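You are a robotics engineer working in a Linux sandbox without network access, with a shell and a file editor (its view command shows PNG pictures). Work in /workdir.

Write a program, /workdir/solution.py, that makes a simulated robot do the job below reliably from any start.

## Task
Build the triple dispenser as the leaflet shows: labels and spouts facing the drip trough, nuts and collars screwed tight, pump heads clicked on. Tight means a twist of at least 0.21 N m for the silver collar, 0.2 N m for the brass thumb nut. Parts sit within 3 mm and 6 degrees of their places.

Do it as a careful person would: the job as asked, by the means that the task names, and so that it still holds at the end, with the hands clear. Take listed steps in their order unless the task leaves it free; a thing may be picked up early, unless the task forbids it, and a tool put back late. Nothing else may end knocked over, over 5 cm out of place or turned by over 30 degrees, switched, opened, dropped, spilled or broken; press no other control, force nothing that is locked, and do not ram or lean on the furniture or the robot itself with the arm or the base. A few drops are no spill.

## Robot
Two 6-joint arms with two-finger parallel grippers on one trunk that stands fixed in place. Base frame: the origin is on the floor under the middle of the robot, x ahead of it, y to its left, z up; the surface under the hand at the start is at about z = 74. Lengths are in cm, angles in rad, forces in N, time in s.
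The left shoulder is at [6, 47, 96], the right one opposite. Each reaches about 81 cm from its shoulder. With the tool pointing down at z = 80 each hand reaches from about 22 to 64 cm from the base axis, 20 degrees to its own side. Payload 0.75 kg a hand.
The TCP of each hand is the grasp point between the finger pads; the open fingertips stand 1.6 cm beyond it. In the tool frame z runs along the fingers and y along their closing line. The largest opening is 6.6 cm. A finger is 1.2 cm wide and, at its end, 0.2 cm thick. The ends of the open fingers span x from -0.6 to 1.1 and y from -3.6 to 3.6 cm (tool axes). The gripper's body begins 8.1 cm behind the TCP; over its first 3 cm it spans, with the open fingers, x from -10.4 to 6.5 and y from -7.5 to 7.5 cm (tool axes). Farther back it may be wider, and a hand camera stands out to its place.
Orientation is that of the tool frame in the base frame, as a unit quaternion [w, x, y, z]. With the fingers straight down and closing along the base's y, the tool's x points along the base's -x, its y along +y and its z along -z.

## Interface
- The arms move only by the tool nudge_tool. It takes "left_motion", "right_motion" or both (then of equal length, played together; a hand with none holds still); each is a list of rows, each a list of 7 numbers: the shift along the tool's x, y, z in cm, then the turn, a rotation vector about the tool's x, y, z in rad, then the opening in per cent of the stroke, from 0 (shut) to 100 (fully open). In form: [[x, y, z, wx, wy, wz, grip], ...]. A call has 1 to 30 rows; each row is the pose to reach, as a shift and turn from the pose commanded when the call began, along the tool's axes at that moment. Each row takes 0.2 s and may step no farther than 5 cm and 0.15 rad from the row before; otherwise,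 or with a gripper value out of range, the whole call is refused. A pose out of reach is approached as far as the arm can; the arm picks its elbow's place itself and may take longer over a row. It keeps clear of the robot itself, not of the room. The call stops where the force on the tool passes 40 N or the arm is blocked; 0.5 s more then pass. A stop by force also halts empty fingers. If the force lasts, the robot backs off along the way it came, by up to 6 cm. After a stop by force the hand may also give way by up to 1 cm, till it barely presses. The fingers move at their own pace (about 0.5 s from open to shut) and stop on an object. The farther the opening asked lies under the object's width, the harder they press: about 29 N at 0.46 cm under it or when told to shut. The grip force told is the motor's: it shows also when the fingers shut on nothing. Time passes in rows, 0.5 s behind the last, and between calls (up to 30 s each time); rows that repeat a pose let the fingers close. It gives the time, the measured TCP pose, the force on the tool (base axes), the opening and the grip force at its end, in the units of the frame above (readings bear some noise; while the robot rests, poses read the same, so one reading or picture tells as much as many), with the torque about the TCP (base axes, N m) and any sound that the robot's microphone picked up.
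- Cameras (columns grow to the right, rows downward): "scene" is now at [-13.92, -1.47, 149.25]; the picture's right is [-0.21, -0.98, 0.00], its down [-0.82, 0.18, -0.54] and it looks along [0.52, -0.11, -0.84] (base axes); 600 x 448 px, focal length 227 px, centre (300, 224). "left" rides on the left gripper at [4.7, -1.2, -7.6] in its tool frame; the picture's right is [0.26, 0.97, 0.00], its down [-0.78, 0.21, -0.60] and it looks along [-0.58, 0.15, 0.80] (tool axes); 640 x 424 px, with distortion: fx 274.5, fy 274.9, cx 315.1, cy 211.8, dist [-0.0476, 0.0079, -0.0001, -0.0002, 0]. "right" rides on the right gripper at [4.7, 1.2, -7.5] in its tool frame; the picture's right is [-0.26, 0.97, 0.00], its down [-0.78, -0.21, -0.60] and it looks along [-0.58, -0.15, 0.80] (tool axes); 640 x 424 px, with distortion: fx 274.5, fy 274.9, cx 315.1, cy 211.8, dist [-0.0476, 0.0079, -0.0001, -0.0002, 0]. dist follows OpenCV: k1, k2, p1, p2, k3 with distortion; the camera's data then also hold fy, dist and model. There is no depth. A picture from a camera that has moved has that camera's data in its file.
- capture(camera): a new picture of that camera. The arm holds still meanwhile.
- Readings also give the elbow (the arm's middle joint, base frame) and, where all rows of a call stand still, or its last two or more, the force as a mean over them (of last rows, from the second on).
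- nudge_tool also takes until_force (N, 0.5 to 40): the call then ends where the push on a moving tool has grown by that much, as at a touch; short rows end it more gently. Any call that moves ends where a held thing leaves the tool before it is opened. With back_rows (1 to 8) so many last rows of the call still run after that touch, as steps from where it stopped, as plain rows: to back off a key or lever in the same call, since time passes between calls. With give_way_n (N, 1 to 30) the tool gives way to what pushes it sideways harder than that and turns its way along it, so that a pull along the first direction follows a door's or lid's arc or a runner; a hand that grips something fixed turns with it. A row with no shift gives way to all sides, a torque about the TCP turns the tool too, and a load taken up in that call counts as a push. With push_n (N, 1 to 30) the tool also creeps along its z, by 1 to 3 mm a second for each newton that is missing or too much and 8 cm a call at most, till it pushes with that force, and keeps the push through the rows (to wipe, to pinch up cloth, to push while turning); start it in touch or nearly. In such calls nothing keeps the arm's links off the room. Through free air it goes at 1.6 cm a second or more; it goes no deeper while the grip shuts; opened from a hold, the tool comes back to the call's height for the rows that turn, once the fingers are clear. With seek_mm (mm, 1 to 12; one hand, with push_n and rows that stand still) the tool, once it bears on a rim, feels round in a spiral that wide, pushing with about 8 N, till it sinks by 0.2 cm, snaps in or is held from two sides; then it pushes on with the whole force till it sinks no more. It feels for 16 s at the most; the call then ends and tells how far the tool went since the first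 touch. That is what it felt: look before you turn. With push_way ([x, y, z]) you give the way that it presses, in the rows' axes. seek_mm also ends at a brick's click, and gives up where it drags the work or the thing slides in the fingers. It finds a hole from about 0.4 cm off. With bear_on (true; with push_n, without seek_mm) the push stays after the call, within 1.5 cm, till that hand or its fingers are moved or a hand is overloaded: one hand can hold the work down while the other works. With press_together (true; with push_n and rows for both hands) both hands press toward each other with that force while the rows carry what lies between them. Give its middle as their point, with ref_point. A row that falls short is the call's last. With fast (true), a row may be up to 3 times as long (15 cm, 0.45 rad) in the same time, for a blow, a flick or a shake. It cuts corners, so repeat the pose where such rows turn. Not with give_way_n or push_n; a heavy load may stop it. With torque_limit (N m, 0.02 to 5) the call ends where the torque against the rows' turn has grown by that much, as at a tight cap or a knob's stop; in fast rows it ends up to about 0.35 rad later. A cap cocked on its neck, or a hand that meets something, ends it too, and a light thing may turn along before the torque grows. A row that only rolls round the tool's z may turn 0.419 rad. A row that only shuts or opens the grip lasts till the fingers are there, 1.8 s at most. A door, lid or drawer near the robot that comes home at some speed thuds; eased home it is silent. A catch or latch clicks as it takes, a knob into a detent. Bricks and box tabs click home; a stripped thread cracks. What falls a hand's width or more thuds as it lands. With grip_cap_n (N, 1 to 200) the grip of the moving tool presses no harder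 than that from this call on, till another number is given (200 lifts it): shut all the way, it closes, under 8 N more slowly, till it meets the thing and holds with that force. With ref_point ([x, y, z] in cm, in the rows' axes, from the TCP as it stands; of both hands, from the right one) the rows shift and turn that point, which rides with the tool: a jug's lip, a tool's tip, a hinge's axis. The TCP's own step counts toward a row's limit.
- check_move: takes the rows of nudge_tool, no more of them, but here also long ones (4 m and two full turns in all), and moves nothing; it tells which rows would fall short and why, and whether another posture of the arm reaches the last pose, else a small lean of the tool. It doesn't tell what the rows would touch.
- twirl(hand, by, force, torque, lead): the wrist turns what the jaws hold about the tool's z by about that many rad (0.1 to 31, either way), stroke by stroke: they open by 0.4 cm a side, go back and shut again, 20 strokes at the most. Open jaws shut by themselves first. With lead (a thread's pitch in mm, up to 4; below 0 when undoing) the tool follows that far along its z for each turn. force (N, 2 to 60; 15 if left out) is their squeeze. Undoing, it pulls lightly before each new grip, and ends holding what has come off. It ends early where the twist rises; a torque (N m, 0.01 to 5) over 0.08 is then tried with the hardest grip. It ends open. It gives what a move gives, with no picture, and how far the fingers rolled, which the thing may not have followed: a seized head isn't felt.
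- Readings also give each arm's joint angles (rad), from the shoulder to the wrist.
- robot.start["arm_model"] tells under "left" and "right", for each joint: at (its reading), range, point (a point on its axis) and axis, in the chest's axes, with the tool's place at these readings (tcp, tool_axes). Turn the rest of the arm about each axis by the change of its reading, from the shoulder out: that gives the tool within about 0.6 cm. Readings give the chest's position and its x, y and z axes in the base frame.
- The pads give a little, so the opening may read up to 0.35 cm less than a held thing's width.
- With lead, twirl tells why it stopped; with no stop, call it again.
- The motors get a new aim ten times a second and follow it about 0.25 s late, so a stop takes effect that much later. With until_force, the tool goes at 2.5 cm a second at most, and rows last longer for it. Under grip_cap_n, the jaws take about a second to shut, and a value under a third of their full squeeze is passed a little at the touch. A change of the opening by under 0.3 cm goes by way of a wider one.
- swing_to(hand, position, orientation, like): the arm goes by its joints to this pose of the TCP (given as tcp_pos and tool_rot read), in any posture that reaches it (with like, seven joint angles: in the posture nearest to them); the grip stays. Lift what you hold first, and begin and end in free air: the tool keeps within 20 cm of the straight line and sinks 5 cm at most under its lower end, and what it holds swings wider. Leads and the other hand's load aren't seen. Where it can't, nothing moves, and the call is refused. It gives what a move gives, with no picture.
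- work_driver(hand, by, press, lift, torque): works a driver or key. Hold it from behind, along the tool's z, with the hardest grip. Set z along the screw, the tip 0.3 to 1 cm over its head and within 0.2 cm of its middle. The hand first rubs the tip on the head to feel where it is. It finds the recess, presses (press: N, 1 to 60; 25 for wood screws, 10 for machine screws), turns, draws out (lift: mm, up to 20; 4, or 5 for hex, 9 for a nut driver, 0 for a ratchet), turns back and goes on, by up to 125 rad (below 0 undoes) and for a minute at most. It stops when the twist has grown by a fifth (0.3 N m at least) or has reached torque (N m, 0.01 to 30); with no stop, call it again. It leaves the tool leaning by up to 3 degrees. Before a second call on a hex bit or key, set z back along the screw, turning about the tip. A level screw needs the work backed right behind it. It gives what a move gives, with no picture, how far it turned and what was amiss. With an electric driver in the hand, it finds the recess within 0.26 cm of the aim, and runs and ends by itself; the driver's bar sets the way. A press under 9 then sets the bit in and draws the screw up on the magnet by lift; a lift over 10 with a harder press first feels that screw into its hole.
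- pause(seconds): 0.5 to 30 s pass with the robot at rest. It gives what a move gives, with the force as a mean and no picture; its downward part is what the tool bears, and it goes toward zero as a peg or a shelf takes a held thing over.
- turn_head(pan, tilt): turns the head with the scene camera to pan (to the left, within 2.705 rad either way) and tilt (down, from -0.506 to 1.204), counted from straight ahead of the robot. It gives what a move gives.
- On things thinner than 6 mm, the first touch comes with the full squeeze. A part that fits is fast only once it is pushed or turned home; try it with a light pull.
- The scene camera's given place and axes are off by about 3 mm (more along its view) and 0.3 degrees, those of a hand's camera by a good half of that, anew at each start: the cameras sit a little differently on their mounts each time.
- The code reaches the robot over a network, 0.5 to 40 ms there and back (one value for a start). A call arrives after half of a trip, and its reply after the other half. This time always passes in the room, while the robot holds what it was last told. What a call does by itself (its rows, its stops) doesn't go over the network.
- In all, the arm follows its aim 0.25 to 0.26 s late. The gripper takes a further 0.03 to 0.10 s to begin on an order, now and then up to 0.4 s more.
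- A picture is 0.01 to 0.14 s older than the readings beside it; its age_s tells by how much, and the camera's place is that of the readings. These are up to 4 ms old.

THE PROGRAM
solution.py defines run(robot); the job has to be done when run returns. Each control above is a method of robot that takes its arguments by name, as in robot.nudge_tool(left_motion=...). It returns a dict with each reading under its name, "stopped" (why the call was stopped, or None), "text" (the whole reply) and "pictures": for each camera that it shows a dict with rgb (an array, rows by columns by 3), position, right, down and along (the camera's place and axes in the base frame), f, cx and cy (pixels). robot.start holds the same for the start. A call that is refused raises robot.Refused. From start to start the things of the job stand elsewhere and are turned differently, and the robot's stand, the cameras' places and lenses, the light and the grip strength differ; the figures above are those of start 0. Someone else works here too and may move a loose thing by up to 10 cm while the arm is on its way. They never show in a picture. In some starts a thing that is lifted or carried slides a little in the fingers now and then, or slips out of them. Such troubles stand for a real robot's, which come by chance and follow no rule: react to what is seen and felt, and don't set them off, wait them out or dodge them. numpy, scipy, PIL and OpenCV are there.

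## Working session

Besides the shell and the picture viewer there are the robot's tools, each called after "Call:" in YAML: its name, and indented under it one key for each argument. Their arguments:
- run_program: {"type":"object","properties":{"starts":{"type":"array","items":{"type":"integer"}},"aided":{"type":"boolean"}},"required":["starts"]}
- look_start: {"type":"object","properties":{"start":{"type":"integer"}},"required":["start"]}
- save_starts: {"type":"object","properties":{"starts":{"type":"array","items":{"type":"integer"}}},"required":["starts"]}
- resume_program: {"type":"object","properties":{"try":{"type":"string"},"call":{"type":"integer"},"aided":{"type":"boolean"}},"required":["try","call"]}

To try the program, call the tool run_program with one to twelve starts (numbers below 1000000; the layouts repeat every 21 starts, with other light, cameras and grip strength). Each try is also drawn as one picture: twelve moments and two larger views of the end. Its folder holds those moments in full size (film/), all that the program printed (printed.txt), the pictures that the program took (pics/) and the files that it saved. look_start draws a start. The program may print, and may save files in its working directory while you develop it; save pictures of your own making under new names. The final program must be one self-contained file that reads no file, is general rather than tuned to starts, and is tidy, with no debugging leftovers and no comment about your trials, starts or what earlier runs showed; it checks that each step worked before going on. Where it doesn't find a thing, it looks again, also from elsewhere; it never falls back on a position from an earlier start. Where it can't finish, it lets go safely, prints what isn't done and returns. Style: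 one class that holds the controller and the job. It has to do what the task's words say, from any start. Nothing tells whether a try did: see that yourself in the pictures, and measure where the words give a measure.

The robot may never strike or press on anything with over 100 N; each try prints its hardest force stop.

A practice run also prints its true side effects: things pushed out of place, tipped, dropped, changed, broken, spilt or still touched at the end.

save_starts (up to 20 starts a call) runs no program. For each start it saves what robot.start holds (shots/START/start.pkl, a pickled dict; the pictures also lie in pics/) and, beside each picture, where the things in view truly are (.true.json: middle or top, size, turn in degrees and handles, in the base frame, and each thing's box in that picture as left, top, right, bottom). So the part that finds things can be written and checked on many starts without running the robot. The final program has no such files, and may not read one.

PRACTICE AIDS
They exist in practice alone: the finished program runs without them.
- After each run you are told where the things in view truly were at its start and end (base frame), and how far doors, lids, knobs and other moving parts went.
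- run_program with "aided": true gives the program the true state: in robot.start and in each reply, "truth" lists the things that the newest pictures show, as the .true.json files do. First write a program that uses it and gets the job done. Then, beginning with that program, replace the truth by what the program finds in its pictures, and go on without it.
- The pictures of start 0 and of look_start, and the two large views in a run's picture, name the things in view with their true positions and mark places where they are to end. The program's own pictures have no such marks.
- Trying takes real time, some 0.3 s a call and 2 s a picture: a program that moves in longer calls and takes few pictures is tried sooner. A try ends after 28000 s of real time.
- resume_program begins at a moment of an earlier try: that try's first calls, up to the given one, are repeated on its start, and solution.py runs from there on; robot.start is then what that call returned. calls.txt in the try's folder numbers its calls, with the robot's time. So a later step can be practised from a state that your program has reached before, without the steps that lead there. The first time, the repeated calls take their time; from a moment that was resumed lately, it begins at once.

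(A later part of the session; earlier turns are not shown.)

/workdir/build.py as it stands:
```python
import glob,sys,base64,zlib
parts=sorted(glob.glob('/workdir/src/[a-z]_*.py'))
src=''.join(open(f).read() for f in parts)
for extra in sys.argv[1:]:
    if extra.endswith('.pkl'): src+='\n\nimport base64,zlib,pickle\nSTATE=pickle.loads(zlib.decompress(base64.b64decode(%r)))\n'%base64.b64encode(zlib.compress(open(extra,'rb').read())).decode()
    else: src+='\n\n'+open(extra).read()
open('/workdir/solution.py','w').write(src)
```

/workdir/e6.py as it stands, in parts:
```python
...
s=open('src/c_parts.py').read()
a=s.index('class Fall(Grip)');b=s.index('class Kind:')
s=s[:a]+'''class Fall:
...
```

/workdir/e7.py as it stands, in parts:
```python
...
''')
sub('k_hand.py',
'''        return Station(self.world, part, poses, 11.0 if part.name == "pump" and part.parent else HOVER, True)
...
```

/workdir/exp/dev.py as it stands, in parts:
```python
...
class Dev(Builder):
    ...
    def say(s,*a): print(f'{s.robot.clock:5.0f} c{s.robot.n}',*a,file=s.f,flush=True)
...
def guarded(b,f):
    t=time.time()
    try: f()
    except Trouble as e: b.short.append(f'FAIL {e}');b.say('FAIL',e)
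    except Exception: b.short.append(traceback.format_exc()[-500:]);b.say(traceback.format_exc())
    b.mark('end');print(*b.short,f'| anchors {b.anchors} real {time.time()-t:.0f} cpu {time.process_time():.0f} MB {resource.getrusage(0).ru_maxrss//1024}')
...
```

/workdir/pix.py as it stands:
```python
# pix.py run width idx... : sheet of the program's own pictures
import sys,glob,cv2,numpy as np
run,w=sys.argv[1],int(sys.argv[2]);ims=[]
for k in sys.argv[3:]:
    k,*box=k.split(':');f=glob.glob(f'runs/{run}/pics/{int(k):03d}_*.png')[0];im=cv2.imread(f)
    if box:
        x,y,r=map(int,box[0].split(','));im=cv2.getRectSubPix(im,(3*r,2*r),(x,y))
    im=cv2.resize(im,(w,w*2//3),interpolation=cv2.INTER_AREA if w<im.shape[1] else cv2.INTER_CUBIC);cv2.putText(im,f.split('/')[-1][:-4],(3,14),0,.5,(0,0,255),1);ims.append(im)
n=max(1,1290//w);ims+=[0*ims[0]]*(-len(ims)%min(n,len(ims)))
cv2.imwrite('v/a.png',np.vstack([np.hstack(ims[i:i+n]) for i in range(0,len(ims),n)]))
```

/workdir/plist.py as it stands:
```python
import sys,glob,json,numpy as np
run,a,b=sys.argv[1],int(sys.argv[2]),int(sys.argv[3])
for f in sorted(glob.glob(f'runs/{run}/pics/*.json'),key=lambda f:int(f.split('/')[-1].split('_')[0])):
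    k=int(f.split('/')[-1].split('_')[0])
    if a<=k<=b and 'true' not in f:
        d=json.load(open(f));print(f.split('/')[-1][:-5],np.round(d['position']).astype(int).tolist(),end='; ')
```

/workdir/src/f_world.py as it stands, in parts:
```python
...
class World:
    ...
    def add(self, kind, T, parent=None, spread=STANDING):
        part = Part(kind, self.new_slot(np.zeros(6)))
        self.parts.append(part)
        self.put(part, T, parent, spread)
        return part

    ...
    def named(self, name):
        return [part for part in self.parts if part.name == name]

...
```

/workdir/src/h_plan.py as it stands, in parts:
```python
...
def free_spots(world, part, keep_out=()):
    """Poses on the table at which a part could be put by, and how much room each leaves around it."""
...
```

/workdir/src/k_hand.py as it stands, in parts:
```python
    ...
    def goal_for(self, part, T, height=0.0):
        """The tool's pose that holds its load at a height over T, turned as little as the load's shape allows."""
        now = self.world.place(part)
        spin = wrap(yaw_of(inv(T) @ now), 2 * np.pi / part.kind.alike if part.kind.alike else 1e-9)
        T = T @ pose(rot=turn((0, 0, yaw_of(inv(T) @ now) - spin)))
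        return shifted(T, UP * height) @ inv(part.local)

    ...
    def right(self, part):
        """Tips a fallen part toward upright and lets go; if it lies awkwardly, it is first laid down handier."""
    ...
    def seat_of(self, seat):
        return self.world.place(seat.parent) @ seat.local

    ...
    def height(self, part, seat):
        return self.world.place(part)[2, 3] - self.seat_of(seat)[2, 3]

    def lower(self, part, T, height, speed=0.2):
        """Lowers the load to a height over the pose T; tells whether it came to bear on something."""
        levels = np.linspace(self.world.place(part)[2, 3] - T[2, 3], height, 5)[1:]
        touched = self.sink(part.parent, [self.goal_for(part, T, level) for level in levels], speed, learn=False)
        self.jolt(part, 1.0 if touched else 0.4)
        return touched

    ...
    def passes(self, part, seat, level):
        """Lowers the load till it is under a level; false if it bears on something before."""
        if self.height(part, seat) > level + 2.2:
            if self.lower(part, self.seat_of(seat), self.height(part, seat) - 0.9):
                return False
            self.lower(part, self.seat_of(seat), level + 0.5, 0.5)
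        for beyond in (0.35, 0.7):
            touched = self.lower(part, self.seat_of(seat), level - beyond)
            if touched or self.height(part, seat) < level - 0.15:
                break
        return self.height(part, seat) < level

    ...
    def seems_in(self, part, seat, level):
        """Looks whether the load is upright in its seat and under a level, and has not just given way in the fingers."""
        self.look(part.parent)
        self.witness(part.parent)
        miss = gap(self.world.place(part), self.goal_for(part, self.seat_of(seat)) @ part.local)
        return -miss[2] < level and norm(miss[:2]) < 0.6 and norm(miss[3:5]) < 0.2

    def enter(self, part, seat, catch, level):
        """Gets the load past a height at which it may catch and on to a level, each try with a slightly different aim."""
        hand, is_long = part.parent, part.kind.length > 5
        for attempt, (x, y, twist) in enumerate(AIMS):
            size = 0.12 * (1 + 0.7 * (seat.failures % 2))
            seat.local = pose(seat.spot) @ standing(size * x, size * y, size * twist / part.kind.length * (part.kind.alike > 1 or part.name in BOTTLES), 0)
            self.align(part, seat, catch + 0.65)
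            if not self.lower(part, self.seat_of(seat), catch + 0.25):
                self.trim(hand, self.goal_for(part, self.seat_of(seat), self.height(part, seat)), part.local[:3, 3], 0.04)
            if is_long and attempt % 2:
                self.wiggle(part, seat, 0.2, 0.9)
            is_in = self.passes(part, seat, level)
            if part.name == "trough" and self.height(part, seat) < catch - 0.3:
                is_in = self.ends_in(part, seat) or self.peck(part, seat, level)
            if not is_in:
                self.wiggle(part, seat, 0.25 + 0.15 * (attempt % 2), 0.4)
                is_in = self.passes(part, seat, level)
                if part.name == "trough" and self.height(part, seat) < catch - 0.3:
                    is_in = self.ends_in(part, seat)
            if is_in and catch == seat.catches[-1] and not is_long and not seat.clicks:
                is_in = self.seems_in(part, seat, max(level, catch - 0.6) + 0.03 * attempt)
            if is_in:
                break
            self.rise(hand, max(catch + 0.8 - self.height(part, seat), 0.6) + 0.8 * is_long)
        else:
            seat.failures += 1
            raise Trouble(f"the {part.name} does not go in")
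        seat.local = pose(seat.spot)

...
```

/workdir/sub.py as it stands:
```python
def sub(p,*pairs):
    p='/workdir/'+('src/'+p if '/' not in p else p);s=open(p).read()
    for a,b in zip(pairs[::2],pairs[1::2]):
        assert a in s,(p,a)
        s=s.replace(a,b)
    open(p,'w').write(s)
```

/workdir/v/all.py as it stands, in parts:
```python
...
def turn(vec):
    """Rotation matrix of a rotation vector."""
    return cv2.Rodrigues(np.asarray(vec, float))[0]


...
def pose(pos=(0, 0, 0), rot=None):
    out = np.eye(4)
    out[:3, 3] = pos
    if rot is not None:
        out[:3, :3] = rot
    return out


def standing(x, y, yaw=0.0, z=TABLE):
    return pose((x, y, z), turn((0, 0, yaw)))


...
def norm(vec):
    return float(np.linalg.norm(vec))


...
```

```bash
cd /workdir; python3 - <<'E'
from sub import sub
sub('k_hand.py','''            if is_in and catch == seat.catches[-1] and not is_long and not seat.clicks:
                is_in = self.seems_in(part, seat, max(level, catch - 0.6) + 0.03 * attempt)
''','''            if is_in and seat.thread and catch == seat.catches[-1]:
                is_in = self.seems_in(part, seat, level + 0.03 * attempt)
''','''norm(miss[:2]) < 0.6 and norm(miss[3:5]) < 0.2''','''norm(miss[:2]) < 1.0 and norm(miss[3:5]) < 0.22''',
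'''            if self.lower(part, self.seat_of(seat), self.height(part, seat) - 0.9):
                return False
''','''            first = self.height(part, seat) - 0.9
            if self.lower(part, self.seat_of(seat), first) or not self.seems_in(part, seat, first + 0.6):
                return False
''')
E
cat > t86.py <<'E'
from dry import *
class D(Dry):
    def check(s,*a): pass
    def lose(s,p): pass
    def set_down(s,part,poses): s.T=poses[0];s.out.append('>'+f1(poses[0][:2,3],0)+f't{np.degrees(np.arccos(np.clip(poses[0][2,2],-1,1))):.0f}')
rng=np.random.default_rng(int(sys.argv[1]))
for n in range(16):
    b=D(int(rng.integers(20)));W=b.world;name=['head','head','collar','nut','sleeve','grid','trough','shampoo'][n%8];p=W.named(name)[0]
    sp=[T for T,left in free_spots(W,p) if left>1.5+2*(name in('head','sleeve'))];T=sp[rng.integers(len(sp))];f=p.kind.falls[rng.integers(len(p.kind.falls))]
    if n==0: T=standing(64.2,-48);f=p.kind.falls[0]
    p.local=T@pose(rot=turn((0,0,rng.uniform(0,6.3)*(p.kind.alike!=2))))@f.rest;t=time.process_time();print(name,f.tilt,f1(T[:2,3],0),end=' ')
    try: b.right(p);print(*b.out,end=' ')
    except Trouble as e: print('!!!',e,end=' ')
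    print(f'cpu {time.process_time()-t:.0f}',flush=True)
E
export OMP_NUM_THREADS=1; (timeout 280 python3 t86.py 1 > v/x1.txt 2>&1 & SRC=src_025 timeout 280 python3 t86.py 1 > v/x2.txt 2>&1; wait); paste v/x1.txt v/x2.txt; head -5 t8.py
```

```text
head 90 [64 -48] head:r35 >[62 -40]t0 cpu 0	head 90 [64 -48] head:r35 >[62 -40]t0 cpu 0
head 180 [62 -56] head:r0 >[40 -58]t180 cpu 5	head 180 [62 -56] head:r0 >[40 -58]t180 cpu 5
collar 90 [42 -28] coll:r14 >[52 -53]t90 cpu 4	collar 90 [42 -28] coll:r7 >[53 -53]t90 cpu 5
nut 180 [50 47] nut:l35 >[53 30]t90 cpu 0	nut 180 [50 47] nut:l35 >[53 30]t90 cpu 1
sleeve 90 [55 37] slee:l35 >[45 47]t0 cpu 0	sleeve 90 [55 37] slee:l35 >[45 47]t0 cpu 1
grid 119 [42 -48] grid:r49 >[40 -58]t15 cpu 1	grid 119 [42 -48] grid:r49 >[40 -58]t15 cpu 1
trough 90 [55 -40] trou:r0 >[46 -50]t35 cpu 1	trough 90 [55 -40] trou:r0 >[46 -50]t35 cpu 1
shampoo 90 [45 -53] sham:r35 >[60 -50]t0 cpu 0	shampoo 90 [45 -53] sham:r35 >[60 -50]t0 cpu 0
head 90 [40 22] head:l0 >[60 38]t33 cpu 1	head 90 [40 22] head:l0 >[60 38]t33 cpu 1
head 90 [50 -48] head:r35 >[60 -48]t0 cpu 0	head 90 [50 -48] head:r35 >[60 -48]t0 cpu 0
collar 90 [62 27] coll:l35 >[62 32]t0 cpu 0	collar 90 [62 27] coll:l35 >[62 32]t0 cpu 0
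nut 90 [60 50] nut:l0 >[52 47]t90 cpu 5	nut 90 [60 50] nut:l0 >[52 47]t90 cpu 4
sleeve 90 [62 40] slee:l35 >[45 44]t0 cpu 0	sleeve 90 [62 40] slee:l35 >[45 44]t0 cpu 0
grid 119 [60 44] grid:l49 >[50 40]t15 cpu 0	grid 119 [60 44] grid:l49 >[50 40]t15 cpu 0
trough 180 [60 30] trou:l0 >[52 58]t123 cpu 1	trough 180 [60 30] trou:l0 >[52 58]t123 cpu 1
shampoo 90 [28 34] sham:l0 >[63 24]t90 cpu 5	shampoo 90 [28 34] sham:l0 >[65 26]t90 cpu 4
from ba import *
NAME={'dispenser rack':'rack','shampoo bottle':'shampoo','white pump':'pump','conditioner bottle':'conditioner','body wash bottle':'body wash','spacer sleeve':'sleeve','lock bar':'bar','drip trough':'trough','drip grid':'grid','silver collar':'collar','black pump head':'head','brass thumb nut':'nut'}
def items_of(tr):
    out=[]
    for t in tr:
```

```bash
cd /workdir; for s in 55 64; do n=$(ls runs/025_start$s/pics | cut -d_ -f1 | sort -n | tail -1); python3 plist.py 025_start$s $((n-260)) $n; echo; echo; done
```

```text
1174_right [48, -7, 82]; 1182_right [49, -15, 87]; 1184_right [49, -15, 84]; 1192_left [23, 20, 105]; 1193_right [34, -5, 102]; 1195_left [23, 20, 105]; 1196_right [35, -5, 101]; 1201_left [23, 20, 105]; 1202_right [35, -5, 100]; 1207_left [23, 20, 105]; 1208_right [35, -5, 99]; 1212_left [23, 20, 105]; 1213_right [35, -5, 98]; 1218_left [23, 20, 105]; 1219_right [35, -5, 98]; 1233_right [34, -5, 102]; 1235_left [23, 19, 105]; 1236_right [43, -1, 100]; 1238_right [43, -1, 97]; 1249_right [43, -1, 96]; 1254_right [43, -1, 96]; 1261_right [38, -7, 96]; 1268_left [23, 19, 105]; 1269_right [38, -7, 102]; 1271_right [41, -55, 87]; 1273_right [41, -56, 84]; 1280_left [23, 6, 104]; 1281_right [34, -17, 102]; 1283_left [23, 6, 104]; 1284_right [35, -16, 102]; 1290_right [35, -16, 102]; 1306_right [35, -16, 104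]; 1308_right [39, -40, 87]; 1310_right [39, -40, 84]; 1319_left [23, 13, 105]; 1320_right [42, -12, 101]; 1324_left [23, 13, 105]; 1325_right [43, -12, 101]; 1335_right [43, -11, 103]; 1338_right [34, -10, 103]; 1340_right [34, -10, 100]; 1346_left [23, 12, 105]; 1347_right [34, -10, 102]; 1350_left [23, 12, 105]; 1351_right [34, -10, 101]; 1360_right [34, -10, 103]; 1363_right [34, -10, 103]; 1365_right [34, -10, 100]; 1370_left [23, 12, 105]; 1371_right [34, -10, 102]; 1377_left [23, 12, 105]; 1378_right [34, -10, 101]; 1380_right [34, -9, 101]; 1391_right [34, -10, 103]; 1394_right [40, -27, 87]; 1396_right [40, -28, 84]; 1402_left [23, 20, 104]; 1403_right [34, -3, 101]; 1408_left [23, 20, 105]; 1409_right [34, -3, 101]; 1415_right [34, -3, 100]; 1429_right [33, -3, 102]; 

1309_right [37, -7, 96]; 1317_left [22, 19, 105]; 1318_right [37, -7, 102]; 1320_right [58, -46, 87]; 1322_right [59, -45, 84]; 1330_left [21, 5, 104]; 1331_right [33, -17, 102]; 1337_left [21, 5, 105]; 1338_right [33, -17, 101]; 1350_right [33, -16, 103]; 1353_right [39, -32, 86]; 1355_right [39, -32, 83]; 1365_left [22, 12, 105]; 1366_right [34, -5, 101]; 1369_left [22, 12, 105]; 1370_right [34, -5, 100]; 1374_right [34, -5, 100]; 1382_right [34, -5, 102]; 1386_right [64, -27, 82]; 1388_right [64, -27, 79]; 1393_right [60, -49, 81]; 1401_right [60, -37, 87]; 1403_right [61, -37, 84]; 1411_left [22, 20, 105]; 1412_right [42, -4, 102]; 1420_left [22, 19, 105]; 1421_right [42, -3, 101]; 1424_right [42, -3, 102]; 1436_left [22, 19, 105]; 1437_right [42, -4, 102]; 1443_left [22, 19, 105]; 1444_right [42, -3, 102]; 1448_right [42, -3, 102]; 1468_right [42, -3, 104]; 1471_right [32, -3, 103]; 1473_right [33, -3, 100]; 1479_left [22, 19, 105]; 1480_right [33, -3, 101]; 1485_left [22, 19, 105]; 1486_right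 [33, -2, 102]; 1491_right [33, -2, 102]; 1505_left [22, 19, 105]; 1506_right [33, -2, 102]; 1512_left [22, 19, 105]; 1513_right [33, -3, 101]; 1518_right [33, -3, 101]; 1533_right [33, -3, 103]; 1536_right [33, -2, 103]; 1538_right [33, -2, 101]; 1544_left [22, 19, 105]; 1545_right [33, -3, 102]; 1547_left [22, 19, 105]; 1548_right [34, -3, 101]; 1552_right [34, -3, 101]; 1566_right [33, -2, 103]; 
```

```bash
cd /workdir; rm -f v/a.png; python3 pix.py 025_start55 320 1325:330,120,110 1335:330,120,110 1351:330,120,110 1360:330,120,110 1380:330,120,110 1391:330,120,110 1415:330,120,110 1429:330,120,110; cp v/a.png v/b.png;  python3 pix.py 025_start64 320 1448:330,120,110 1468:330,120,110 1491:330,120,110 1518:330,120,110 1533:330,120,110 1552:330,120,110 1566:330,120,110 1547:330,120,70; python3 -c "
import cv2,numpy as np
cv2.imwrite('v/a.png',np.vstack([cv2.imread('v/b.png'),cv2.imread('v/a.png')]))"
```

```text
(no output)
```

View /workdir/v/a.png

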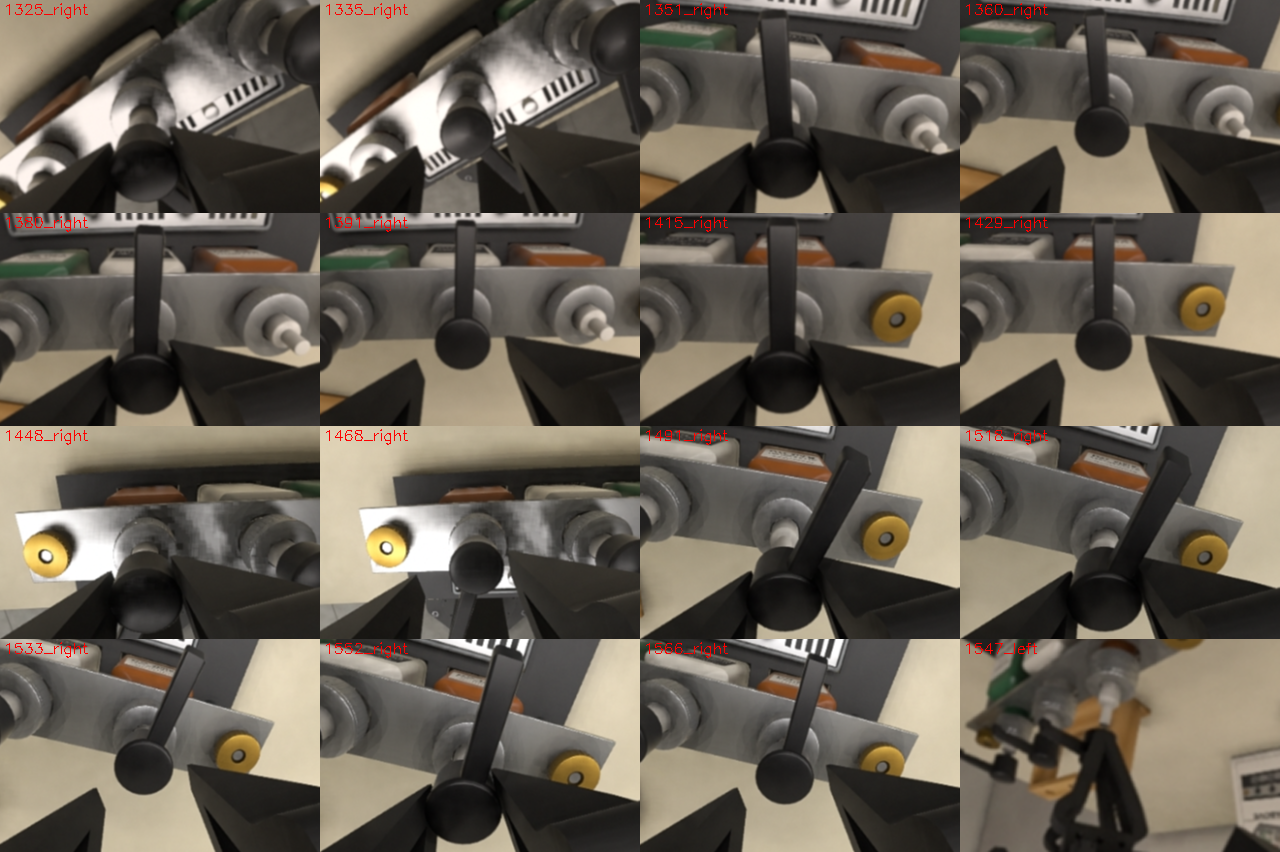

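```bash
cd /workdir; cat > exp/h3.py <<'E'
class H(Dev):
    def __init__(s,robot):
        super().__init__(robot);s.rng=np.random.default_rng(int(abs(robot.start['right_tcp_pos'][0])*1000));s.tried=set();s.false_in=False
        s.events=set(s.rng.choice(['nut','nut','collar','head','sleeve'],2));s.say('events',s.events)
    def align(s,part,seat,*a):
        if id(seat) not in s.tried and part.name in('sleeve','nut','pump','collar','head') and seat.parent.name!='stand':
            s.tried.add(id(seat));s.keep=getattr(s,'keep',[])+[seat]
            if s.rng.random()<(.8 if part.name in('sleeve','nut') else .35):
                w=s.rng.uniform(0,6.3);r=s.rng.uniform(.3,.65)+.6*(part.name=='pump');seat.local=seat.local@pose((r*np.cos(w),r*np.sin(w),0));s.short.append('x')
        super().align(part,seat,*a)
    def enter(s,part,seat,catch,level):
        if s.false_in: return
        if part.name in s.events and s.rng.random()<.6:
            s.events.discard(part.name);s.short.append('MISPLACE');s.say('MISPLACE')
            r={'nut':.85,'collar':1.9,'head':1.2,'sleeve':1.65}[part.name];w=s.rng.uniform(-.5,.5)+np.pi*(seat.spot[0]>0) if part.name=='nut' else s.rng.uniform(-.5,.5)+np.pi*s.rng.integers(2) if part.name!='sleeve' else -np.pi/2
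            seat.local=pose(seat.spot)@pose((r*np.cos(w),r*np.sin(w),0));Dev.align(s,part,seat,catch+.65);s.false_in=True;s.catch=catch
            if part.name=='sleeve': s.lower(part,s.seat_of(seat),.5,.5)
            return
        super().enter(part,seat,catch,level)
    def lower(s,part,T,height,*a,**o):
        if s.false_in and part.name!='sleeve': height=s.catch+.1
        return super().lower(part,T,height,*a,**o)
    def release(s,part,T,parent=None):
        if s.false_in:
            s.false_in=False;seat=s.seat;seat.local=pose(seat.spot);T=s.goal_for(part,s.seat_of(seat),seat.thread)@part.local
        super().release(part,T,parent)
def run(robot):
    b=H(robot);guarded(b,b.work)
E
python3 build.py exp/dev.py exp/h3.py; python3 -c "import solution"; OMP_NUM_THREADS=1 timeout 200 python3 dry.py 3 7 | cut -c1-400
```

```text
3 sham:l0>[47,17] trou:r0>[42,-53] rack:r0 trou:r0 grid:r7 sham:l35 P cond:l21 body:l14 P slee:r21 P slee:l0 bar:r28 P nut:r0 P nut:l0 pump:r0 pump:r0 P pump:r7 P coll:r0 coll:r0 P coll:r0 P head:r0 head:r0 P head:r0 P | 1061s looks 216 cpu 33
7 grid:r0>[43,-43] trou:r0>[62,-41] head:r0>[50,-50] rack:l7 trou:r0 P grid:r0 body:l35 P cond:l21 sham:l7 P slee:l28>[45,-5] slee:r0 P slee:l0 bar:l28 nut:l21>[48,-3] nut:r7 P nut:l0 pump:r0 pump:r7 pump:r14 coll:r0 coll:r0 P stan:r0 coll:r14>[62,-38] coll:r0 P head:r0 head:r0 P stan:r0 head:r49>[62,-35] head:r0 P stan:r0 | 1174s looks 242 cpu 45
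```

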